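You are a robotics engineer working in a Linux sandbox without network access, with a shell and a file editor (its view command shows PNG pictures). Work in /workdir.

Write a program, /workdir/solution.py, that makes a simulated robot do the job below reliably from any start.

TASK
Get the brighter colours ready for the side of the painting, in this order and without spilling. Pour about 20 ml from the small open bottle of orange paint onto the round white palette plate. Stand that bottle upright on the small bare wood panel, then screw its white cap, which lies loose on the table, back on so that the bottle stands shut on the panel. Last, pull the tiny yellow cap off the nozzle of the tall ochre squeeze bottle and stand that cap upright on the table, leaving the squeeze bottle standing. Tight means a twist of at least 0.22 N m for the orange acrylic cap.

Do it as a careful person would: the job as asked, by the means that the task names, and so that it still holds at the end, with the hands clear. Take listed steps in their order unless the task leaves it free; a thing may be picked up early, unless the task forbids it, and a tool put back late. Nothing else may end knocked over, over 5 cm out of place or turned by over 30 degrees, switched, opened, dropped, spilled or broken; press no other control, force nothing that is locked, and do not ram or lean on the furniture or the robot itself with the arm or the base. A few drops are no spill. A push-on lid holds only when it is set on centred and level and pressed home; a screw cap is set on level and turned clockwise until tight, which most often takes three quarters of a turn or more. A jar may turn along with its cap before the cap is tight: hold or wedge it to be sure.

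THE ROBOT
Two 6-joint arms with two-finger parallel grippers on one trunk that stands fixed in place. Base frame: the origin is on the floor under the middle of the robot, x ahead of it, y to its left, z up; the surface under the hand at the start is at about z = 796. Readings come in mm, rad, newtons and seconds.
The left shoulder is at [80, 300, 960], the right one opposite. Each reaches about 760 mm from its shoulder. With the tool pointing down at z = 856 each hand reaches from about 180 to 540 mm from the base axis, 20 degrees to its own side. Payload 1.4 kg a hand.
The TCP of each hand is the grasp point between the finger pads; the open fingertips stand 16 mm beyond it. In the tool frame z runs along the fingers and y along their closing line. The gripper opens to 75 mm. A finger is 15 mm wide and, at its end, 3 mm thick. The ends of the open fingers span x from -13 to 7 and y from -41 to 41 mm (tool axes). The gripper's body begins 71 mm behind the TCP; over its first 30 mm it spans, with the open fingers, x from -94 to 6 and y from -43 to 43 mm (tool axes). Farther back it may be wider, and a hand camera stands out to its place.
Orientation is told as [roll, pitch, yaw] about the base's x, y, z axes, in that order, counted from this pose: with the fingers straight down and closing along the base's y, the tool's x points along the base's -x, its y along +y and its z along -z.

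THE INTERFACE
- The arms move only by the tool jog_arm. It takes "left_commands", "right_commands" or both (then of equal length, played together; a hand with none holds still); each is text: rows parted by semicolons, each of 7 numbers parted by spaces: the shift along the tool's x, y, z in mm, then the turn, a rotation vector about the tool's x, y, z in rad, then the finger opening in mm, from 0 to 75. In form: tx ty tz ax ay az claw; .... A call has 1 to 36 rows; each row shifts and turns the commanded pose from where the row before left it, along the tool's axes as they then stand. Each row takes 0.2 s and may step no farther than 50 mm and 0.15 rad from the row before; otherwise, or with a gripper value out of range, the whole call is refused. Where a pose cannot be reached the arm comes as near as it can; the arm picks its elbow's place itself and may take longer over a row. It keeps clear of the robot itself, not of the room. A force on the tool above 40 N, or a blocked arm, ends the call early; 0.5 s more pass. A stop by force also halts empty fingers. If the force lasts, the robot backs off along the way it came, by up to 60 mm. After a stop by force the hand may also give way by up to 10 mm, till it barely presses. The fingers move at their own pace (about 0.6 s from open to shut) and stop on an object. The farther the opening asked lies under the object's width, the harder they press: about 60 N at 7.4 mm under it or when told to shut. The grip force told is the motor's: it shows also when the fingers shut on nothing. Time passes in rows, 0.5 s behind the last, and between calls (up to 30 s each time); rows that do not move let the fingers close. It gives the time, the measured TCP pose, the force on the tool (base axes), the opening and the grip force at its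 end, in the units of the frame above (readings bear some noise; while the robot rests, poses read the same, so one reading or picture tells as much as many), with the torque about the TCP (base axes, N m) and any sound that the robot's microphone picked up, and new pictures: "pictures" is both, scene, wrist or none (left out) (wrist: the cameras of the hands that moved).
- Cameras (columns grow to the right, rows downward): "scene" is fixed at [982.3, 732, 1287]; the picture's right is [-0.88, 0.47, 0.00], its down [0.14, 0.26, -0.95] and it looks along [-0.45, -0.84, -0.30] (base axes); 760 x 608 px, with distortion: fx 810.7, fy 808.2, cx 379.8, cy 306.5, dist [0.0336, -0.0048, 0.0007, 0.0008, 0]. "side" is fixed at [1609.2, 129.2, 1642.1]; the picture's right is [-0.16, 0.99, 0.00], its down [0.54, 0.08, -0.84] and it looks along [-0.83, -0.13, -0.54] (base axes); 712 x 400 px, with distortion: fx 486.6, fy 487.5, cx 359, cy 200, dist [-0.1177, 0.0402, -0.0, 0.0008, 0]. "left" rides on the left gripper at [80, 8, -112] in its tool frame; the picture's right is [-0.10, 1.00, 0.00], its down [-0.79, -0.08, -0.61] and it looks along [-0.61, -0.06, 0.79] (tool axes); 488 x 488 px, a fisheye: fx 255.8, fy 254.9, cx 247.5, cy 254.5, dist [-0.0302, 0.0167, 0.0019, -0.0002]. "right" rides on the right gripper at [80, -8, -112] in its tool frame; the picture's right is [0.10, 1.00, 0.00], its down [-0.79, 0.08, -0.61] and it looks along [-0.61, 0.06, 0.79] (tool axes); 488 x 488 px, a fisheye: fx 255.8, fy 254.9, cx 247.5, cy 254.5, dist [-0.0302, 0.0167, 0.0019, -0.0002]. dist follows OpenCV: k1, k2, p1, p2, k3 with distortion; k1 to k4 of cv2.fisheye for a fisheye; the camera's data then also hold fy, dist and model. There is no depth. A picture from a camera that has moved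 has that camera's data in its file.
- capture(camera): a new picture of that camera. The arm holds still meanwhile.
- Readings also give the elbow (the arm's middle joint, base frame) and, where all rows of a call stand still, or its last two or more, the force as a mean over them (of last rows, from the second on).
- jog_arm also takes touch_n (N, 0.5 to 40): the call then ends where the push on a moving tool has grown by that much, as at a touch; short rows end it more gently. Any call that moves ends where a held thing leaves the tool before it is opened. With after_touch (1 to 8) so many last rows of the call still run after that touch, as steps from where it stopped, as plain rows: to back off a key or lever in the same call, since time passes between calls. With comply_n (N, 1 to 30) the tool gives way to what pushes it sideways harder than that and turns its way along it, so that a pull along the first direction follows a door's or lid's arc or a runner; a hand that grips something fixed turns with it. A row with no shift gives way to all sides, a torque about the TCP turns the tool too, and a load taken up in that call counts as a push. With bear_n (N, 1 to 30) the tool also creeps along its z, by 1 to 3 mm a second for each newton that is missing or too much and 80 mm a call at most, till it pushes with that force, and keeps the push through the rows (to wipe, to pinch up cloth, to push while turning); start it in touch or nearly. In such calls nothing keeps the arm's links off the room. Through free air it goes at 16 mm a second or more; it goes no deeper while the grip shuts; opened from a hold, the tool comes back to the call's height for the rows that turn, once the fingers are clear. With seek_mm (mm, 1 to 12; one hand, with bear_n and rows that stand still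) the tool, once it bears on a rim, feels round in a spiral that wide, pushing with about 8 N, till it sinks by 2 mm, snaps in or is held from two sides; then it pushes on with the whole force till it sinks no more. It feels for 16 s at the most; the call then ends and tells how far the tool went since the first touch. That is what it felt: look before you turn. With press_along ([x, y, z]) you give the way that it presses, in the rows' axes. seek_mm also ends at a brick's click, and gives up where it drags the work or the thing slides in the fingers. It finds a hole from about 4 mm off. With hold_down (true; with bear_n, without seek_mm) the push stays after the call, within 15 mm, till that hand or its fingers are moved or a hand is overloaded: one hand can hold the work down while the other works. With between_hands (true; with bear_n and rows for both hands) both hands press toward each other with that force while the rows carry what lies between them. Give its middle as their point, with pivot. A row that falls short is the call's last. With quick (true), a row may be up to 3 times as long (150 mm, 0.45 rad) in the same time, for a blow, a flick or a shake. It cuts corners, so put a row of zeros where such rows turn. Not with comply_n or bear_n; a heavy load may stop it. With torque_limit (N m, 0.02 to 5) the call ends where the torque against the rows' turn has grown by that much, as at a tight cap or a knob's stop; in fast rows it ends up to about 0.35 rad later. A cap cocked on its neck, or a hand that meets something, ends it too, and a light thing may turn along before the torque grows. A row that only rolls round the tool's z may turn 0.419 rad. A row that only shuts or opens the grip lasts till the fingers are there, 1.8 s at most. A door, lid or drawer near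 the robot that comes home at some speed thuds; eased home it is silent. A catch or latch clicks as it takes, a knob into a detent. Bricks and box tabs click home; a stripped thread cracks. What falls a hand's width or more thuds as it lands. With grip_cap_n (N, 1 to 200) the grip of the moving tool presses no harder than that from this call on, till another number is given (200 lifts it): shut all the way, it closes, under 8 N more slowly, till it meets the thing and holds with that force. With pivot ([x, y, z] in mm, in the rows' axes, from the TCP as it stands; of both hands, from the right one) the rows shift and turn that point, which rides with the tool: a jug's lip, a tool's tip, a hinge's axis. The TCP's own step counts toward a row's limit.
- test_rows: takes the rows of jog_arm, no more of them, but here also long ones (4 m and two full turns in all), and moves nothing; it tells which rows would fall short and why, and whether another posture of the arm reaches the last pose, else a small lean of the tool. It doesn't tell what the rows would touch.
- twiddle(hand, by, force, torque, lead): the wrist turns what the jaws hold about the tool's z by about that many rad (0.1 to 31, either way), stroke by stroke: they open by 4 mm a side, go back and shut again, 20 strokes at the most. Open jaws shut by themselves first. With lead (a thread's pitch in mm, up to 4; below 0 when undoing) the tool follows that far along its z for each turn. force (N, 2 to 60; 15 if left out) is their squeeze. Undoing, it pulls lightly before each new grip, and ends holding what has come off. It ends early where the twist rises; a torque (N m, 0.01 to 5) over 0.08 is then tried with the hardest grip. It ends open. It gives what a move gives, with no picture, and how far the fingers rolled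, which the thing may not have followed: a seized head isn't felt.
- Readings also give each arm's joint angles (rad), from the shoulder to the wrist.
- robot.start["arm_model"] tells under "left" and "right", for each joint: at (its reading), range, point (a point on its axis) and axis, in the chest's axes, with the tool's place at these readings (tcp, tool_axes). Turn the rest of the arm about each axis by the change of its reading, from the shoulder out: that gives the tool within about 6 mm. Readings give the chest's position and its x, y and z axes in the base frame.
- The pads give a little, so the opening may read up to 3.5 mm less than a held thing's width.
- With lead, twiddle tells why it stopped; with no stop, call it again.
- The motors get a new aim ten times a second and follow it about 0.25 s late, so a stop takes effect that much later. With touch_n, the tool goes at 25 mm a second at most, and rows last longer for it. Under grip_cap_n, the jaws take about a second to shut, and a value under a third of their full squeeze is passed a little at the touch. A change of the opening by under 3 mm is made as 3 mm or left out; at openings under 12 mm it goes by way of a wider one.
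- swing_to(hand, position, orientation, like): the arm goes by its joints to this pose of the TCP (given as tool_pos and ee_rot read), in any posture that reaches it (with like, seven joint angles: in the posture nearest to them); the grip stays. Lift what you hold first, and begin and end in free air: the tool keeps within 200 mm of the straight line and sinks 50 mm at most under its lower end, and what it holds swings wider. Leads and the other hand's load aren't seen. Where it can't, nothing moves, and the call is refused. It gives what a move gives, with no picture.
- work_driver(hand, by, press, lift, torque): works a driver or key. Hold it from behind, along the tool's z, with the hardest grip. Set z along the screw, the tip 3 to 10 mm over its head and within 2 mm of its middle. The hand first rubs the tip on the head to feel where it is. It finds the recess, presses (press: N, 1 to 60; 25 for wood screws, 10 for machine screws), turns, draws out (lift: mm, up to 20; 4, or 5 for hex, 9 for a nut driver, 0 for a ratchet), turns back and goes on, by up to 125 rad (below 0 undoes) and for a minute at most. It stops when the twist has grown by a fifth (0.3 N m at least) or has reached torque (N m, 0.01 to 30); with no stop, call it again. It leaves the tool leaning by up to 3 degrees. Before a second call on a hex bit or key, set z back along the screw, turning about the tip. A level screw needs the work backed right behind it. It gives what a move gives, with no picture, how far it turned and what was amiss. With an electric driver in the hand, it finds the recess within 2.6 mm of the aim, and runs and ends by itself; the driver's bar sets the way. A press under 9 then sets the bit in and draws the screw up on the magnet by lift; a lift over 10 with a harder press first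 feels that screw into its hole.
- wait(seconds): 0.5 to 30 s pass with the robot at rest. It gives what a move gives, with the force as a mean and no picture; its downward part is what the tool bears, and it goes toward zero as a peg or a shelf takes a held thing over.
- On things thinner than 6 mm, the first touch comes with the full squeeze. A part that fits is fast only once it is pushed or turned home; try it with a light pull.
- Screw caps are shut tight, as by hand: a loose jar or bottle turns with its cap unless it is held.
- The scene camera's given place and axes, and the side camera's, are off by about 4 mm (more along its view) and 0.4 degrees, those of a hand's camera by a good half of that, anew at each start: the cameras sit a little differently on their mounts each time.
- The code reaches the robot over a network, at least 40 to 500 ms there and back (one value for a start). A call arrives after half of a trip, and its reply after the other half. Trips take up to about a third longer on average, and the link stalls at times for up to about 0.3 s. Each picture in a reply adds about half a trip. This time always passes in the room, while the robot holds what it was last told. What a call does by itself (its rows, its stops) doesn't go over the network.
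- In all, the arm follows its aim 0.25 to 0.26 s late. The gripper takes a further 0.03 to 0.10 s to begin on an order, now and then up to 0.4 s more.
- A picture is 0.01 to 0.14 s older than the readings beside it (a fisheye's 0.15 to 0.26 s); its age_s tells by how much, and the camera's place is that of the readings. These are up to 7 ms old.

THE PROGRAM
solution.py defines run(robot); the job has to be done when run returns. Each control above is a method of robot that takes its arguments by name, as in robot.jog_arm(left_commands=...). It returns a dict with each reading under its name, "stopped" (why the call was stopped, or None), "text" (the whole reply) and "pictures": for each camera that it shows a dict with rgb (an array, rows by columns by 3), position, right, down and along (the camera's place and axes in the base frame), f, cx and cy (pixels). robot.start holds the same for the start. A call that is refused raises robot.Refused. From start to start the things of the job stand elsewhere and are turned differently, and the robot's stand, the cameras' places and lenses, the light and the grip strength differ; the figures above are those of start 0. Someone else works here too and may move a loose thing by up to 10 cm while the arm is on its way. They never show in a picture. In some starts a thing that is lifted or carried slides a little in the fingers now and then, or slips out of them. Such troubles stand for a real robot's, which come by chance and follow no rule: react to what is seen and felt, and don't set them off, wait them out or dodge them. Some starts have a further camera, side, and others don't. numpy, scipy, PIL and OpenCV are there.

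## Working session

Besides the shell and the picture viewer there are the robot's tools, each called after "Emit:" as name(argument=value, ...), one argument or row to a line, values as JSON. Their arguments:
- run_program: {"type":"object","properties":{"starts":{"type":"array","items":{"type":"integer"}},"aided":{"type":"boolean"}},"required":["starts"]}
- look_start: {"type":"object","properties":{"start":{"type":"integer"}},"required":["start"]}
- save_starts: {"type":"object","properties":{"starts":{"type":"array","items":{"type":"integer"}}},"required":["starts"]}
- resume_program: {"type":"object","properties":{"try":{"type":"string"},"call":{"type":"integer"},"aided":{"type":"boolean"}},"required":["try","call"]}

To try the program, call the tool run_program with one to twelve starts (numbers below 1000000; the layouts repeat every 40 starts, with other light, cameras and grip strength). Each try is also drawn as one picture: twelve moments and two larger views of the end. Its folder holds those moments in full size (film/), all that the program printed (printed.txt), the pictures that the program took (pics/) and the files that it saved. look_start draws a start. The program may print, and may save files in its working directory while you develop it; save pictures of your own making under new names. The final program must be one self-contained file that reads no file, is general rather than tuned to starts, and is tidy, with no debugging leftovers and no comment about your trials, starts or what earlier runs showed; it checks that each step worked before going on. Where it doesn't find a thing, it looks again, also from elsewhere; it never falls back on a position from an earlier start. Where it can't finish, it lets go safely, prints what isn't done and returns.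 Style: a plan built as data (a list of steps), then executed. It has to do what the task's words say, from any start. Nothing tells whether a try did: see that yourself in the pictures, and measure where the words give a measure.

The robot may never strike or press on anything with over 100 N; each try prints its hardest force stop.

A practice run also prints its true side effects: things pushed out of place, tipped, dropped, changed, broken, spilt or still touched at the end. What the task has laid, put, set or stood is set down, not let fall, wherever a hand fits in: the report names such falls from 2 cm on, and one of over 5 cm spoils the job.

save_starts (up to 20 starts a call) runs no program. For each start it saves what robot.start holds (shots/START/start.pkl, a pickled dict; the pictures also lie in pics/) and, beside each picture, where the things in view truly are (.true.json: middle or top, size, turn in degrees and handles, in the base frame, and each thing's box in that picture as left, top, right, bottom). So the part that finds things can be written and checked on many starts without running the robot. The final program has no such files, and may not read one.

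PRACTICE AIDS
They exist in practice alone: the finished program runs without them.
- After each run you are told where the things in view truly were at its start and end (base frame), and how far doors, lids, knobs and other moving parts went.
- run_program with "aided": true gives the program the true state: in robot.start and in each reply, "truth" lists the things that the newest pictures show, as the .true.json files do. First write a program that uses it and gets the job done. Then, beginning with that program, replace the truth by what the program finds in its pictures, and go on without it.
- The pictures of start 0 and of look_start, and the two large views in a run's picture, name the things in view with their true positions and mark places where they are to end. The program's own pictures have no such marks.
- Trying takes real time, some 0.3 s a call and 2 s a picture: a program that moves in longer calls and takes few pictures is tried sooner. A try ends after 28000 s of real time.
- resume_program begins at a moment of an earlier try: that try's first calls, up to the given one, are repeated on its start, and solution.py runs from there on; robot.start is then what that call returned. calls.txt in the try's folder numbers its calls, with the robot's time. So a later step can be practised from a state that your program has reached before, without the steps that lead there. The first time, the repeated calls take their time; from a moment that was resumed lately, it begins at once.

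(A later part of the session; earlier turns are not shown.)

```bash
cd /workdir && cat src/40_belief.py src/50_arm.py
```

```text
# ---------------------------------------------------------------- what is known

# floor: the height that the shape stands at; proof: the evidence needed to count it as found;
# bulk: upright cylinders (radius, top above the table) that the arms keep clear of.
Kind = namedtuple("Kind", "shape floor proof bulk")
THINGS = {
    "bottle": Kind(BOTTLE, PAINTING_Z, 0.6, [(24, 110), (15, 142)]),
    "squeeze": Kind(SQUEEZE, TABLE_Z, 0.6, [(32, 155), (15, 180), (6, 211)]),
    "plate": Kind(PLATE, TABLE_Z + 26, 0.6, [(122, 33)]),
    "panel": Kind(PANEL, TABLE_Z, 0.65, []),
    "pail": Kind(PAIL, TABLE_Z, 0.6, [(92, 210)]),
    "roll": Kind(ROLL, TABLE_Z, 0.9, [(58, 280)]),
    "cap": Kind(CAP, TABLE_Z, 0.8, [(15, 16)]),
    "tip": Kind(TIP, TABLE_Z, 0.8, [(5, 11)]),
}
WORK_MIDDLE, WORK_RADIUS = (600, -200), 480
WOBBLE = spread(1.5, 0.45)


class Belief:
    """A Kalman filter whose state is made of named parts of six numbers each."""

    def __init__(self):
        self.slots, self.state, self.cov = {}, np.zeros(0), np.zeros((0, 0))
        self.base, self.holder, self.joints, self.watchers = {}, {}, {}, {}
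        for hand in HANDS:
            self.restart(hand + " joints", np.radians([0.8, 0.6, 0.8, 2.0, 2.0, 3.0]))
            self.restart(hand + " wobble", WOBBLE)
            self.restart(hand + " camera", spread(2.5, 0.3))
        for camera in ("scene", "side"):
            self.restart(camera + " camera", spread([4, 4, 8], 0.4))

    def restart(self, name, sigma):
        if name not in self.slots:
            self.slots[name] = slice(len(self.state), len(self.state) + 6)
            self.state, self.cov = np.pad(self.state, (0, 6)), np.pad(self.cov, (0, 6))
        slot = self.slots[name]
        self.state[slot] = self.cov[slot] = self.cov[:, slot] = 0
        self.loosen(name, sigma)

    def loosen(self, name, sigma):
        self.cov[self.slots[name], self.slots[name]] += np.diag(np.square(sigma))

    def part(self, name):
        return self.state[self.slots[name]]

    def doubt(self, name):
        """The standard deviation of a thing's position along its least certain direction."""
        slot = self.slots[name]
        return np.sqrt(np.linalg.eigvalsh(self.cov[slot, slot][:3, :3]).max())

    def moved(self, hand, joints):
        """Take in new joint readings: what was learnt of the wobble fades with the way gone."""
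        kept = np.exp(-np.linalg.norm(joints - self.joints.get(hand, joints)) / 0.8)
        slot = self.slots[hand + " wobble"]
        self.state[slot] *= kept
        self.cov[slot] *= kept
        self.cov[:, slot] *= kept
        self.loosen(hand + " wobble", WOBBLE * np.sqrt(1 - kept ** 2))
        self.joints[hand] = joints

    def tool(self, hand):
        """The true pose of a hand's TCP."""
        posed = forward(hand, self.joints[hand] + self.part(hand + " joints"))
        return posed @ nudge(pose(), self.part(hand + " wobble"))

    def readings_for(self, hand, tools):
        """The joint readings at which the TCP truly has these poses, and their margins."""
        joints, margin = solve(hand, tools @ inverse(nudge(pose(), self.part(hand + " wobble"))))
        joints = joints - self.part(hand + " joints")
        return joints, np.minimum(margin + 0.05, np.minimum(joints - JOINT_LOW, JOINT_HIGH - joints).min(-1))

    def camera(self, view):
        mounted = view.told @ nudge(pose(), self.part(view.name + " camera"))
        if view.name not in HANDS:
            return mounted
        return self.tool(view.name) @ inverse(forward(view.name, self.joints[view.name])) @ mounted

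    def put(self, name, place, sigma, holder=None):
        """Start a thing anew at a pose, standing free or riding with a hand."""
        self.base[name] = inverse(self.tool(holder)) @ place if holder else place
        self.holder[name], self.watchers[name] = holder, set()
        self.restart(name, sigma)

    def in_hand(self, name):
        return nudge(self.base[name], self.part(name))

    def place(self, name):
        if name == "room":
            return pose()
        if name in HANDS:
            return self.tool(name)
        holder = self.holder[name]
        return self.tool(holder) @ self.in_hand(name) if holder else self.in_hand(name)

    def at(self, name):
        return self.place(name)[:3, 3]

    def slopes(self, function, names):
        """A function of the state, and its derivatives by the parts with these names."""
        value = function()
        jacobian = np.zeros((len(value), len(self.state)))
        for part, slot in self.slots.items():
            if part.split()[0] in names:
                for k in range(slot.start, slot.stop):
                    self.state[k] += 1e-4
                    jacobian[:, k] = (function() - value) / 1e-4
                    self.state[k] -= 1e-4
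        return value, jacobian

    def seen(self, view, name):
        """The pose that a thing should seem to have, given the pose that the view assumes."""
        return view.pose @ inverse(self.camera(view)) @ self.place(name)

    def expect(self, view, name):
        """That pose, and the standard deviations of its six numbers."""
        guess = self.seen(view, name)
        _, jacobian = self.slopes(lambda: difference(self.seen(view, name), guess),
                                  (view.name, name, self.holder.get(name)))
        return guess, np.sqrt(np.diag(jacobian @ self.cov @ jacobian.T))

    def fuse(self, view, name, fit, floor, gate=25.0):
        """Take in a fit unless it contradicts what is known; floor adds to its covariance."""
        miss, jacobian = self.slopes(lambda: difference(self.seen(view, name), fit.pose),
                                     (view.name, name, self.holder.get(name)))
        weight = inverse(jacobian @ self.cov @ jacobian.T + inverse(fit.information) + floor)
        if miss @ weight @ miss > gate:
            return False
        if view.name not in HANDS:
            if view.name in self.watchers[name]:      # a fixed camera only repeats its errors
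                return True
            self.watchers[name].add(view.name)
        gain = self.cov @ jacobian.T @ weight
        self.state -= gain @ miss
        self.cov -= gain @ jacobian @ self.cov
        self.cov = (self.cov + self.cov.T) / 2
        view.pose = self.camera(view)
        return True


def fit_floor(view, fit, shape):
    """The covariance that an outline fit has on top of its own."""
    sight = fit.pose[:3, 3] - view.eye
    pixel = np.linalg.norm(sight) / view.focal[0]
    floor = np.diag(spread(0.2 + 0.3 * pixel, 1.5) ** 2)
    floor[:3, :3] += np.outer(sight, sight) * (0.004 + 0.35 * pixel / shape.radius) ** 2
    return floor


Sighting = namedtuple("Sighting", "view weight fit cov")


def agreeing(sightings, first):
    """The weightiest sighting of each view that may be of the same thing as the first."""
    chosen = {id(first.view): first}
    for other in sorted(sightings, key=lambda sighting: -sighting.weight):
        gap = other.fit.pose[:3, 3] - first.fit.pose[:3, 3]
        if gap @ np.linalg.solve(other.cov + first.cov, gap) < 9:
            chosen.setdefault(id(other.view), other)
    return list(chosen.values())


class Sight:
    """Turns pictures into knowledge."""

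    def __init__(self, belief):
        self.belief, self.sure = belief, set()
        self.sightings = {name: [] for name in THINGS}

    def plain_view(self, name, picture, opening=None):
        """A view with the best known pose, and without the camera's own hand."""
        view = View(name, picture)
        view.pose = self.belief.camera(view)
        if name in HANDS:
            for points in Fingers(opening).hulls(self.belief.tool(name)):
                view.hide(points)
        return view

    def open_view(self, name, picture, opening=None):
        """A view whose pose, for a hand's camera, is first refined by the fingers and the room."""
        belief, view = self.belief, self.plain_view(name, picture, opening)
        if name not in HANDS:
            return view
        if opening > OPEN - 1:
            guess, sigma = belief.expect(view, name)
            fit = fit_outline(view, Fingers(opening), guess, spread(4, 0.3), 2 + 1.5 * sigma[:3].max())
            if fit and fit.share > 0.8:
                belief.fuse(view, name, fit, np.diag(spread(0.6, 1) ** 2))
        sigma = belief.expect(view, "room")[1][3:]
        fit = fit_room(view, min(2 + 3 * np.degrees(sigma.max()), 11))
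        if fit and fit.count >= 20:
            belief.fuse(view, "room", fit, np.diag(spread(1, 0.2) ** 2), 16)
        return view

    def shaded(self, view, name):
        """The view without the parts where other known things stand in front of a thing."""
        belief, view = self.belief, copy(view)
        view.clear, view.pose = view.clear.copy(), belief.camera(view)
        for other in self.sure & {"bottle", "squeeze"} - {name}:
            nearer = (np.linalg.norm(belief.at(other)[:2] - view.eye[:2])
                      < np.linalg.norm(belief.at(name)[:2] - view.eye[:2]))
            if nearer or name in ("panel", "plate"):
                view.hide(THINGS[other].shape.hull(belief.place(other)))
        return view

    def track(self, view, name, shape=None, least=0.65):
        """Fit a thing where it is thought to be; tell whether it is there."""
        shape, view = shape or THINGS[name].shape, self.shaded(view, name)
        guess, sigma = self.belief.expect(view, name)
        pixel = np.linalg.norm(guess[:3, 3] - view.eye) / view.focal[0]
        reach = np.clip(1.5 + sigma[:3].max() / pixel, 2, 8)
        fit = fit_outline(view, shape, guess, 3 * sigma + spread(2, 1), reach)
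        return bool(fit and fit.share >= least
                    and self.belief.fuse(view, name, fit, fit_floor(view, fit, shape)))

    def notice(self, view, name):
        """Find a standing thing where it was, else anywhere; tell whether the view shows it."""
        kind, sightings = THINGS[name], self.sightings[name]
        if name in self.sure and self.track(view, name):
            sightings.clear()
            return True
        view.pose = self.belief.camera(view)
        for merit, fit in search(view, kind.shape, kind.floor, WORK_MIDDLE, WORK_RADIUS):
            sight = fit.pose[:3, 3] - view.eye
            if merit > 0.9 and abs(fit.pose[2, 3] - kind.floor - kind.shape.height / 2) < 30:
                cov = np.outer(sight, sight) * 0.04 ** 2 + np.eye(3) * (4 + 0.01 * np.linalg.norm(sight)) ** 2
                sightings.append(Sighting(view, merit - 0.9, fit, cov))
        groups = [agreeing(sightings, sighting) for sighting in sightings]
        best = max(groups, key=lambda group: sum(one.weight for one in group), default=[])
        proven = sum(one.weight for one in best) >= kind.proof and any(one.view is view for one in best)
        if proven or best and name not in self.sure:
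            weights = [inverse(one.cov) * one.weight for one in best]
            middle = np.linalg.solve(sum(weights), sum(w @ one.fit.pose[:3, 3] for w, one in zip(weights, best)))
            axes = max(best, key=lambda one: one.weight).fit.pose[:3, :3]
            place = pose([*middle[:2], kind.floor + kind.shape.height / 2],
                         rot(UP * np.arctan2(axes[1, 0], axes[0, 0])))
            self.belief.put(name, place, spread([20, 20, 1.5], [2, 2, 5] if name == "plate" else [0.2, 0.2, 5]))
        if proven:
            self.sure.add(name)
            sightings.clear()
            self.track(view, name)
        return proven


# ---------------------------------------------------------------- moving an arm

FRICTION = np.radians([0.18, 0.09, 0.07, 0.17, 0.2, 0.25])   # how far a joint trails its command,
FRICTION_GAIN = np.radians([0, 0.95, 1, 1.6, 0, 0]) / 1e3    # and how much more for each mm of lever
FRICTION_ONSET = 0.003                                       # rad of way in which that builds up
STIFFNESS = np.array([80, 80, 50, 10, 10, 10]) * 1e3         # N mm for each rad
BIAS_RANGE = 60.0                                            # mm of way for which a correction holds
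LOAD_POINT = pose([30, 0, 8])
ROW_SHIFT, ROW_TURN, CALL_ROWS = 45.0, 0.14, 36


def steps_between(a, b, shift, turn):
    change = difference(b, a)
    return max(1, int(np.ceil(max(np.linalg.norm(change[:3]) / shift, np.linalg.norm(change[3:]) / turn))))


def trace(poses, shift, turn):
    """Poses along the straight ways through the given ones, the first left out."""
    return np.concatenate([between(a, b, steps_between(a, b, shift, turn))
                           for a, b in zip(poses[:-1], poses[1:])])


class Arm:
    """One soft arm: brings its TCP to true poses by making up for friction, load and offsets."""

    def __init__(self, robot, hand, belief):
        self.robot, self.hand, self.belief = robot, hand, belief
        self.opening, self.load = OPEN, 0.0
        self.read(robot.start)
        self.rest_here()

    def read(self, reply):
        self.reply, self.gap = reply, reply[self.hand + "_finger_gap"]
        self.joints = solve(self.hand, read_pose(reply, self.hand))[0]
        self.belief.moved(self.hand, self.joints)

    def rest_here(self):
        """Take the present pose for the commanded one, as the robot does after a stop."""
        self.command, self.goal, self.aimed = forward(self.hand, self.joints), self.tool, self.joints
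        self.drag, self.bias = np.zeros(6), np.zeros(6)

    @property
    def tool(self):
        return self.belief.tool(self.hand)

    def lead(self, joints, load):
        """By how much the joints' commands must lead them, against friction and a load."""
        heights = (forward(self.hand, joints + 1e-4 * np.eye(7, 6)) @ LOAD_POINT)[:, 2, 3]
        levers = (heights[:6] - heights[6]) / 1e-4
        return (FRICTION + FRICTION_GAIN * np.abs(levers)) * self.drag + load * levers / STIFFNESS

    def send(self, commands, rest=1, **options):
        """Command these poses, then rest for some rows; return why the arm stopped, or None."""
        commands = trace([self.command, *commands], ROW_SHIFT, ROW_TURN)
        commands = list(commands) + [commands[-1]] * rest
        for first in range(0, len(commands), CALL_ROWS):
            rows = []
            for command in commands[first:first + CALL_ROWS]:
                step = difference(inverse(self.command) @ command, pose())
                rows.append(" ".join(f"{value:.5f}" for value in [*step, self.opening]))
                self.command = command
            self.read(self.robot.jog_arm(**{self.hand + "_commands": "; ".join(rows)}, **options))
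            if self.reply["stopped"]:
                self.rest_here()
                return self.reply["stopped"]
        return None

    def follow(self, tools, load=None, **options):
        """Go through true poses, one a row, while the load in newtons changes to a new one."""
        load, commands = self.load if load is None else load, []
        for tool, weight in zip(tools, np.linspace(self.load, load, len(tools) + 1)[1:]):
            self.bias *= np.exp(-np.linalg.norm(difference(tool, self.goal)[:3]) / BIAS_RANGE)
            joints = self.belief.readings_for(self.hand, nudge(tool, self.bias))[0]
            self.drag = np.clip(self.drag + (joints - self.aimed) / FRICTION_ONSET, -1, 1)
            self.goal, self.aimed = tool, joints
            commands.append(forward(self.hand, joints + self.lead(joints, weight)))
        self.load = load
        return self.send(commands if len(commands) > 2 else between(self.command, commands[-1], 3), **options)

    def go(self, *goals, pace=25.0, **options):
        """Go straight to each goal in turn, by pace mm a row."""
        stopped = self.follow(trace([self.goal, *goals], pace, pace / 250), **options)
        if stopped:
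            raise Failed(f"the {self.hand} arm was stopped: {stopped}")

    def off(self, goal):
        """How far the TCP is from a goal, in mm, with each degree of turn counted as one."""
        change = difference(goal, self.tool)
        return max(np.linalg.norm(change[:3]), np.degrees(np.linalg.norm(change[3:])))

    def settle(self, goal, within=1.2, tries=4):
        """Work off the rest of the error, in free air."""
        for _ in range(tries):
            if self.off(goal) > within:
                self.bias += 0.7 * difference(self.goal, self.tool)
                self.go(goal, pace=10)

    def grip(self, opening, force=200):
        self.opening = opening
        self.send([self.command], rest=4, grip_cap_n=force)


# ---------------------------------------------------------------- keeping clear

class Space:
    """Measures the room round an arm and finds ways through it."""

    def __init__(self, belief, arms):
        self.belief, self.arms = belief, arms
        self.random = np.random.default_rng(0)

    def spheres(self, hand, tools, joints, opening):
        """Spheres round an arm, its hand and what that carries."""
        belief, own = self.belief, [hand_spheres(opening)]
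        for name in belief.base:
            if belief.holder[name] == hand:
                shape = THINGS[name].shape
                reach = max(shape.height / 2 - 0.8 * shape.radius, 0)
                centres = carry(belief.in_hand(name), np.linspace(-reach, reach, 5)[:, None] * UP)
                own.append(np.column_stack([centres, np.full(5, shape.radius)]))
        own = np.vstack(own)
        centres = tools[..., None, :3, 3] + own[:, :3] @ np.swapaxes(tools[..., :3, :3], -1, -2)
        own = np.concatenate([centres, 0 * centres[..., :1] + own[:, 3:]], -1)
        return np.concatenate([arm_spheres(hand, joints), own], -2)

    def room(self, hand, tools, opening=None, ignore=()):
        """At each tool pose: the least clearance, and the rad left to the nearest joint limit."""
        belief = self.belief
        joints, margin = belief.readings_for(hand, tools)
        spheres = self.spheres(hand, tools, joints + belief.part(hand + " joints"),
                               opening or self.arms[hand].gap)
        centres, radii = spheres[..., :3], spheres[..., 3]
        gaps = np.full(radii.shape, 200.0) if "table" in ignore else centres[..., 2] - PANEL_Z
        for name in belief.base:
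            if name not in ignore and not belief.holder[name]:
                away = np.linalg.norm(centres[..., :2] - belief.at(name)[:2], axis=-1)
                for radius, top in THINGS[name].bulk:
                    out = away - radius - min(belief.doubt(name), 20)
                    up = centres[..., 2] - TABLE_Z - top
                    gaps = np.minimum(gaps, np.where((out > 0) & (up > 0), np.hypot(out, up), np.maximum(out, up)))
        for other, arm in self.arms.items():
            if other != hand and other not in ignore:
                for *centre, radius in self.spheres(other, arm.tool, solve(other, arm.tool)[0], arm.gap):
                    gaps = np.minimum(gaps, np.linalg.norm(centres - centre, axis=-1) - radius)
        gaps[..., 3:] = np.minimum(gaps[..., 3:], np.maximum(centres[..., 3:, 0] - 130, centres[..., 3:, 2] - 1050))
        return (gaps - radii).min(-1), margin

    def route(self, hand, goal, ignore=(), wanted=30.0):
        """Poses to go through to a goal. A load keeps the lean that it has at the two ends."""
        start = self.arms[hand].tool
        ends = np.array([start, goal])
        room, margin = self.room(hand, ends, ignore=ignore)
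        at_ends, least_margin = np.minimum(room, wanted) - 3, min(margin.min() - 0.02, 0.06)

        def spare(ways):
            """For each straight way, by how much its clearance exceeds what it has to have."""
            tools = np.array([between(a, b, 16) for a, b in ways])
            gone = np.linalg.norm(tools[:, :, None, :3, 3] - ends[:, :3, 3], axis=-1)
            needed = np.minimum((at_ends + 0.2 * np.maximum(gone - 15, 0)).min(-1), wanted)
            room, margin = self.room(hand, tools, ignore=ignore)
            return np.minimum(room - needed, 400 * (margin - least_margin)).min(1)

        options = [(spare([ends])[0], [])]
        if options[0][0] < 0:
            vias = between(start, goal, 11)[self.random.integers(0, 11, 500)]
            vias[:, :3, 3] += self.random.normal([-20, 0, 60], [80, 70, 60], (500, 3))
            vias[:, :3, :3] = rot(self.random.normal(0, 0.3, (500, 1)) * UP) @ vias[:, :3, :3]
            room, margin = self.room(hand, vias, ignore=ignore)
            vias = vias[(room > wanted) & (margin > 0.1)]
            length = np.linalg.norm(vias[:, None, :3, 3] - ends[:, :3, 3], axis=-1).sum(1)
            vias = vias[np.argsort(length)[:90]]
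            if len(vias):
                out, home = spare([(start, via) for via in vias]), spare([(via, goal) for via in vias])
                options += [(min(out[k], home[k]), [via]) for k, via in enumerate(vias)]
                if max(option[0] for option in options) < 0:
                    pairs = [(i, k) for i in np.argsort(-np.minimum(out, 0), kind="stable")[:10]
                             for k in np.argsort(-np.minimum(home, 0), kind="stable")[:10]]
                    across = spare([vias[[i, k]] for i, k in pairs])
                    options += [(min(out[i], middle, home[k]), [vias[i], vias[k]])
                                for (i, k), middle in zip(pairs, across)]
        excess, vias = max(options, key=lambda option: min(option[0], 0))
        if excess < -0.7 * wanted:
            raise Failed(f"no clear way for the {hand} arm")
        return [*vias, goal]
```

```bash
cd /workdir && cat src/60_job.py src/70_bottle.py
```

```text
# ---------------------------------------------------------------- the robot at work

# Poses from which the right hand's camera overlooks the table: position, heading, dip.
LOOKOUTS = [((400, -270, 1080), 0, 60), ((420, -130, 1060), -25, 50), ((440, -340, 1060), 15, 72),
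            ((470, -170, 1080), -50, 55), ((380, -100, 1080), 20, 60), ((520, -180, 1100), -20, 45),
            ((350, -200, 1100), -30, 70)]


class Job:
    """The robot, what it knows, and the moves and looks that all steps share."""

    def __init__(self, robot):
        self.robot, self.belief = robot, Belief()
        self.sight = Sight(self.belief)
        self.arms = {hand: Arm(robot, hand, self.belief) for hand in HANDS}
        self.left, self.right = self.arms["left"], self.arms["right"]
        self.space = Space(self.belief, self.arms)
        self.fixed = [name for name in ("scene", "side") if name in robot.start["pictures"]]

    def look(self, camera):
        picture = self.robot.capture(camera=camera)["pictures"][camera]
        return self.sight.open_view(camera, picture, self.arms[camera].gap if camera in HANDS else None)

    def standing(self, *names):
        return [name for name in names if not self.belief.holder.get(name)]

    def travel(self, arm, goal, ignore=(), pace=25.0):
        """Go to a goal round all things, after a look whether the bottles stand where they did."""
        view = self.look("scene")
        for name in self.standing("bottle", "squeeze"):
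            self.sight.notice(view, name)
        arm.go(*self.space.route(arm.hand, goal, ignore), pace=pace)

    def lookouts(self):
        """Go to each free lookout in turn and give the view from there."""
        for position, heading, dip in LOOKOUTS:
            tool = pose(position, aim(heading, dip))
            room, margin = self.space.room("right", tool)
            if room > 35 and margin > 0.1:
                self.travel(self.right, tool)
                yield self.look("right")

    def is_there(self, name, position):
        """Whether one of the cameras sees a thing at about this position."""
        seen = any(self.sight.notice(self.look(camera), name) for camera in ["right", *self.fixed])
        return seen and np.linalg.norm(self.belief.at(name) - position) < 15

    def find(self, name):
        """Make sure where a thing is: from here, else from the lookouts."""
        for camera in ["right", *self.fixed]:
            if self.sight.notice(self.look(camera), name):
                return
        if not any(self.sight.notice(view, name) for view in self.lookouts()):
            raise Failed(f"the {name} was not found")

    def merits(self, arm, ways, enough=40, **rules):
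        """For ways (lists of tool poses): their room up to enough, and more for a bent elbow."""
        joints, margin = self.belief.readings_for(arm.hand, ways)
        margin, elbow = margin.min(1), joints[..., 2].min(1)
        room, reached = margin * 400 - 100, margin > 0
        if reached.any():
            room[reached] = np.minimum(self.space.room(arm.hand, ways[reached], **rules)[0].min(1),
                                       400 * (margin[reached] - 0.03))
        ease = 10 * np.minimum(margin, 0.4) + 30 * np.minimum(elbow, 1.1)
        return np.minimum(room, enough) + 0.05 * np.minimum(room, 100) + ease

    def best(self, arm, ways, costs, purpose, enough=40, **rules):
        """The index of the way with most merit after its cost."""
        index = np.argmax(self.merits(arm, np.array(ways), enough, **rules) - costs)
        room, margin = self.space.room(arm.hand, np.array(ways[index]), **rules)
        if room.min() < -3 or margin.min() < 0:
            raise Failed(f"there is no room to {purpose}")
        return index

    def approach(self, arm, name, way, within):
        """Go along the poses that way() gives for a thing, with a look at each.

        If the thing is gone from its place, back out and return False.
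        """
        passed = []
        for stage in range(len(way())):
            arm.go(way()[stage], pace=12)
            for _ in range(3):
                before = self.belief.at(name)
                there = self.sight.notice(self.look(arm.hand), name)
                if not there or np.linalg.norm(self.belief.at(name) - before) > 15:
                    if passed:
                        arm.go(*passed[::-1], pace=12)
                    return False
                if stage < len(way()) - 1 or arm.off(way()[stage]) < within:
                    break
                arm.settle(way()[stage], 0.8 * within)
            passed.append(arm.tool)
        return True

    def holds(self, name):
        return self.right.gap > 1.3 * THINGS[name].shape.radius

    def check_hold(self, name):
        """See how a carried thing now sits in the right hand; give the view."""
        if not self.holds(name):
            raise Failed(f"the {name} slipped out of the fingers")
        view = self.look("right")
        for sigma in (spread(0.5, 0.5), spread([4, 0.5, 4], [1, 5, 1]), spread([8, 0.5, 8], [2, 12, 2])):
            self.belief.loosen(name, sigma)
            if self.sight.track(view, name):
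                break
        return view

    def release(self, arm, name, floor, opening):
        """Open the fingers round a thing that stands at height floor."""
        arm.grip(opening, 20)
        middle = self.belief.at(name) * [1, 1, 0] + (floor + THINGS[name].shape.height / 2) * UP
        self.belief.put(name, pose(middle), spread([4, 4, 1.5], 0.3))


def survey(job):
    """Find all things, and calibrate the right arm on the way."""
    names = [name for name in THINGS if name != "tip"]
    views = [job.sight.open_view(camera, job.robot.start["pictures"][camera], OPEN)
             for camera in [*job.fixed, *HANDS]]
    for view in views:
        if view.name != "left":
            for name in names:
                if view.name == "right" or name != "cap":
                    job.sight.notice(view, name)
    job.right.go(shifted(job.right.tool, 90 * UP - 20 * level(0)))
    for count, view in enumerate(job.lookouts(), 1):
        for name in names:
            job.sight.notice(view, name)
        if count >= 3 and job.sight.sure >= set(names):
            break
    missing = {"bottle", "squeeze", "plate", "panel", "cap"} - job.sight.sure
    if missing:
        raise Failed("not found: " + ", ".join(sorted(missing)))


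# ---------------------------------------------------------------- the orange bottle

CLASPS = {"right": (82, 0), "left": (75, 7)}    # the TCP's height, and how far short of the axis it stays
GRIP_DIP, BOTTLE_FORCE, BOTTLE_WEIGHT = 16.0, 45, 1.85
LIP_RADIUS = 11.8
SAFE_TILT, LAST_TILT = 50, 100      # degrees
PUDDLE_DEPTH = 14.0                 # from the plate's rim down to the paint's surface
AREA_PER_ML = 230.0                 # the paint spreads till it is a good 4 mm deep
RUN_ON = 1.7                        # seconds for which it still runs after a picture


def side_way(foot, heading, hand="right"):
    """Tool poses that lead from the side onto the bottle standing at foot."""
    height, short = CLASPS[hand]
    grasp = pose(foot + height * UP - short * level(heading), aim(heading, GRIP_DIP))
    return [shifted(grasp, up * UP - back * level(heading)) for back, up in ((75, 35), (50, 8), (0, 0))]


def foot_of(job, name):
    return job.belief.at(name) - UP * THINGS[name].shape.height / 2


def clasp_bottle(job, arm):
    """Close a hand round the standing bottle, looking all the way whether it is still there."""
    for _ in range(4):
        foot = foot_of(job, "bottle")
        headings = range(-100, 101, 5)
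        costs = 0.25 * np.array(headings) if arm is job.left else 0     # leave room for the right hand
        heading = headings[job.best(arm, [side_way(foot, heading, arm.hand) for heading in headings], costs,
                                    "reach the bottle", opening=OPEN, ignore=("table", "bottle"))]
        job.travel(arm, side_way(foot, heading, arm.hand)[0])
        if job.approach(arm, "bottle", lambda: side_way(foot_of(job, "bottle"), heading, arm.hand), 2.5):
            arm.grip(0, BOTTLE_FORCE)
            if 42 < arm.gap < 52:
                return
            arm.grip(OPEN)
            arm.go(*side_way(foot, heading, arm.hand)[1::-1])
        job.find("bottle")
    raise Failed("the fingers did not close on the bottle")


def take_bottle(job):
    arm = job.right
    clasp_bottle(job, arm)
    job.belief.put("bottle", job.belief.place("bottle"), spread(2, 1.5), "right")
    arm.go(shifted(arm.tool, 25 * UP), shifted(arm.tool, 70 * UP), pace=12, load=BOTTLE_WEIGHT)
    job.check_hold("bottle")


def upright(job, name, heading):
    """The axes that a carried thing has when it is upright and the tool points along a heading."""
    along = job.belief.in_hand(name)[2, :3]
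    return rot(UP * (np.radians(heading) - np.arctan2(along[1], along[0])))


def stood(job, name, foot, heading):
    """The tool pose at which a carried thing stands upright on foot."""
    place = pose(foot + UP * THINGS[name].shape.height / 2, upright(job, name, heading))
    return place @ inverse(job.belief.in_hand(name))


Pouring = namedtuple("Pouring", "lip heading toward")


def tipped(job, pouring, tilts):
    """The tool poses at which the bottle is tilted by so many degrees over the pouring spot."""
    tilts = np.radians(np.array(tilts, float))
    toward = level(pouring.toward)
    turn = rot(tilts[:, None] * np.cross(UP, toward))
    hanging = BOTTLE.height * np.cos(tilts) + (BOTTLE.radius - LIP_RADIUS) * np.sin(tilts)
    lips = pouring.lip + np.maximum(TABLE_Z + 60 + hanging - pouring.lip[2], 0)[:, None] * UP
    middles = lips - turn @ (UP * BOTTLE.height / 2 + LIP_RADIUS * toward)
    return pose(middles, turn @ upright(job, "bottle", pouring.heading)) @ inverse(job.belief.in_hand("bottle"))


def in_sight(job, view, tools, spots):
    """For each tool pose, the share of a puddle's rim round its spot that the camera would see."""
    cameras = tools @ inverse(job.right.tool) @ view.pose
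    rims = spots[:, None] + 48 * np.array([level(heading) for heading in range(0, 360, 30)])
    return sample(view.clear, view.lens((rims - cameras[:, None, :3, 3]) @ cameras[:, :3, :3])).mean(1)


def choose_pouring(job):
    """The way to pour that has most room, with the lip low over the plate and the puddle in sight."""
    plate, random = job.belief.at("plate"), job.space.random
    view = job.check_hold("bottle")
    view.hide(BOTTLE.hull(job.belief.place("bottle")))
    # A trial is the lip's offset from the plate, the tool's heading, and the turn from it to the pour.
    trials = random.uniform([-45, -45, 45, -100, -130], [45, 45, 115, 100, 130], (4000, 5))
    for scatter in (10, 6, 3, 0):
        trials = trials[(np.hypot(*trials[:, :2].T) < 50) & (trials[:, 2] > 45) & (trials[:, 2] < 125)
                        & (np.abs(trials[:, 4]) > 35)]
        pourings = [Pouring(plate + trial[:3], trial[3], trial[3] + trial[4]) for trial in trials]
        ways = np.array([tipped(job, pouring, (45, 75, 98)) for pouring in pourings])
        spots = plate + trials[:, :3] * [1, 1, 0] - PUDDLE_DEPTH * UP
        costs = (0.15 * np.hypot(*trials[:, :2].T) + 0.2 * trials[:, 2]
                 + 0.1 * np.abs(np.abs(trials[:, 4]) - 90) - 40 * in_sight(job, view, ways[:, 1], spots) + 40)
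        if not scatter:
            return pourings[job.best(job.right, ways, costs, "pour", enough=28)]
        leaders = trials[np.argsort(-job.merits(job.right, ways, enough=28) + costs)[:25]]
        trials = np.vstack([leaders, np.repeat(leaders, 20, 0) + random.normal(0, scatter, (500, 5))])


def paint_on_plate(job, view):
    """Millilitres of orange paint on the plate, from the area of its puddle; None if the plate is gone."""
    view, plate = job.sight.shaded(view, "plate"), job.belief.place("plate")
    rim = fit_outline(view, PLATE, plate, spread(4, 1), 4)
    if not rim or rim.share < 0.5:
        return None
    steps = np.arange(-100.0, 101)
    offsets = np.stack(np.meshgrid(steps, steps, [-PUDDLE_DEPTH]), -1)[:, :, 0]
    orange = sample(view.like["orange"] * view.clear, view.pixel(plate[:3, 3] + offsets)) > 0.5
    orange &= np.linalg.norm(offsets[..., :2], axis=-1) < 98
    orange = cv2.morphologyEx(orange.astype(np.uint8), cv2.MORPH_OPEN, np.ones((7, 7)))
    outlines = cv2.findContours(orange, cv2.RETR_EXTERNAL, cv2.CHAIN_APPROX_NONE)[0]
    return sum(cv2.contourArea(cv2.convexHull(outline)) for outline in outlines) / AREA_PER_ML


def lean_over_plate(job):
    """Bring the bottle over the plate and tilt it to short of pouring; give the way to pour."""
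    arm = job.right
    for _ in range(4):
        job.find("plate")
        pouring, plate = choose_pouring(job), job.belief.at("plate")
        job.travel(arm, tipped(job, pouring, [0])[0], pace=15)
        for tilts in ((10, 20, 30), (40, SAFE_TILT)):
            arm.go(*tipped(job, pouring, tilts), pace=15)
            there = job.sight.notice(job.check_hold("bottle"), "plate")
            if not there or np.linalg.norm(job.belief.at("plate") - plate) > 20:
                arm.go(*tipped(job, pouring, range(tilts[-1] - 10, -1, -10)), pace=15)
                break
        else:
            arm.settle(tipped(job, pouring, [SAFE_TILT])[0], 4)
            return pouring
    raise Failed("the plate was not under the bottle")


def trickle(job, pouring, tilt, millilitres):
    """Tilt on by small steps till the puddle, with what is still to run, is full; give the last tilt."""
    arm, poured, rate, then = job.right, None, 0.0, 0.0
    for _ in range(90):
        arm.follow(tipped(job, pouring, [tilt]), pictures="wrist")
        now = arm.reply["time"]
        seen = paint_on_plate(job, job.sight.plain_view("right", arm.reply["pictures"]["right"], arm.gap))
        if seen is None or not job.holds("bottle") or tilt > LAST_TILT:
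            break
        rate = 0 if poured is None else max(seen - poured, 0) / (now - then)
        missing = millilitres - seen - RUN_ON * rate
        if missing < rate * (now - then) / 2:
            break
        poured, then = seen, now
        tilt += 2 if seen < 0.3 else float(np.clip(0.4 + 0.3 * (np.clip(missing / 5, 0.8, 2.5) - rate), 0, 1))
    arm.go(*tipped(job, pouring, [tilt - 6, tilt - 12]), pace=15)
    return tilt


def pour(job, millilitres):
    """Pour while the hand's camera measures the puddle, and top it up if it is short."""
    arm, poured, tilt = job.right, None, SAFE_TILT
    for _ in range(4):
        if poured is None:
            pouring = lean_over_plate(job)
        tilt = trickle(job, pouring, max(tilt - 3, SAFE_TILT), millilitres)
        job.robot.wait(seconds=1.5)
        poured = paint_on_plate(job, job.check_hold("bottle"))
        enough = poured is not None and poured > 0.88 * millilitres
        if enough or poured is None:
            arm.go(*tipped(job, pouring, np.linspace(tilt - 20, 0, 7)), pace=15)
        if enough:
            print(f"About {poured:.0f} ml of paint lie on the plate.")
            return
    raise Failed("too little paint came out")


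def choose_stand(job):
    """Where on the panel to stand the bottle, as an offset from its middle, and the tool's heading."""
    top = job.belief.at("panel") * [1, 1, 0] + PANEL_Z * UP
    offsets = [np.zeros(3)] + [reach * level(heading) for reach in (12, 24) for heading in range(0, 360, 45)]
    trials = [(offset, heading) for offset in offsets for heading in range(-60, 101, 10)]
    ways = [[stood(job, "bottle", top + offset - back * level(heading), heading) for back in (0, 30, 60)]
            for offset, heading in trials]
    spots = top + np.array([offset for offset, _ in trials])
    stretch = np.linalg.norm((spots - SHOULDER["left"])[:, :2], axis=1)
    crowding = 150 - np.linalg.norm((spots - job.belief.at("squeeze"))[:, :2], axis=1)
    costs = (0.2 * np.linalg.norm(spots - top, axis=1) + 0.5 * np.maximum(stretch - 670, 0)
             + 0.3 * np.maximum(crowding, 0))
    return trials[job.best(job.right, ways, costs, "stand the bottle on the panel", ignore=("table",))]


def stand_bottle(job):
    arm, belief = job.right, job.belief

    def over_spot(height):
        return stood(job, "bottle", belief.at("panel") * [1, 1, 0] + offset + (PANEL_Z + height) * UP, heading)

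    for _ in range(4):
        job.find("panel")
        (offset, heading), panel = choose_stand(job), belief.at("panel")
        job.travel(arm, over_spot(50), pace=15)
        job.check_hold("bottle")
        if job.is_there("panel", panel):
            break
    else:
        raise Failed("the panel was not under the bottle")
    arm.go(over_spot(12), pace=10)
    job.check_hold("bottle")
    arm.settle(over_spot(10), 2)
    arm.go(over_spot(0), pace=4)
    for depth in (2, 8, 14):
        arm.follow([over_spot(-depth)] * 3, load=0)
        if foot_of(job, "bottle")[2] > PANEL_Z - depth - 5:
            break
    job.release(arm, "bottle", PANEL_Z, OPEN)
    arm.go(*side_way(foot_of(job, "bottle"), heading)[1::-1], pace=12)
    if not job.sight.notice(job.look("right"), "bottle"):
        job.find("bottle")
    if np.abs(carry(inverse(belief.place("panel")), belief.at("bottle"))[:2]).max() > 45:
        raise Failed("the bottle does not stand on the panel")


def hold_bottle(job):
    """Steady the bottle with the left hand, once the right hand has made way."""
    next(job.lookouts())
    clasp_bottle(job, job.left)
```

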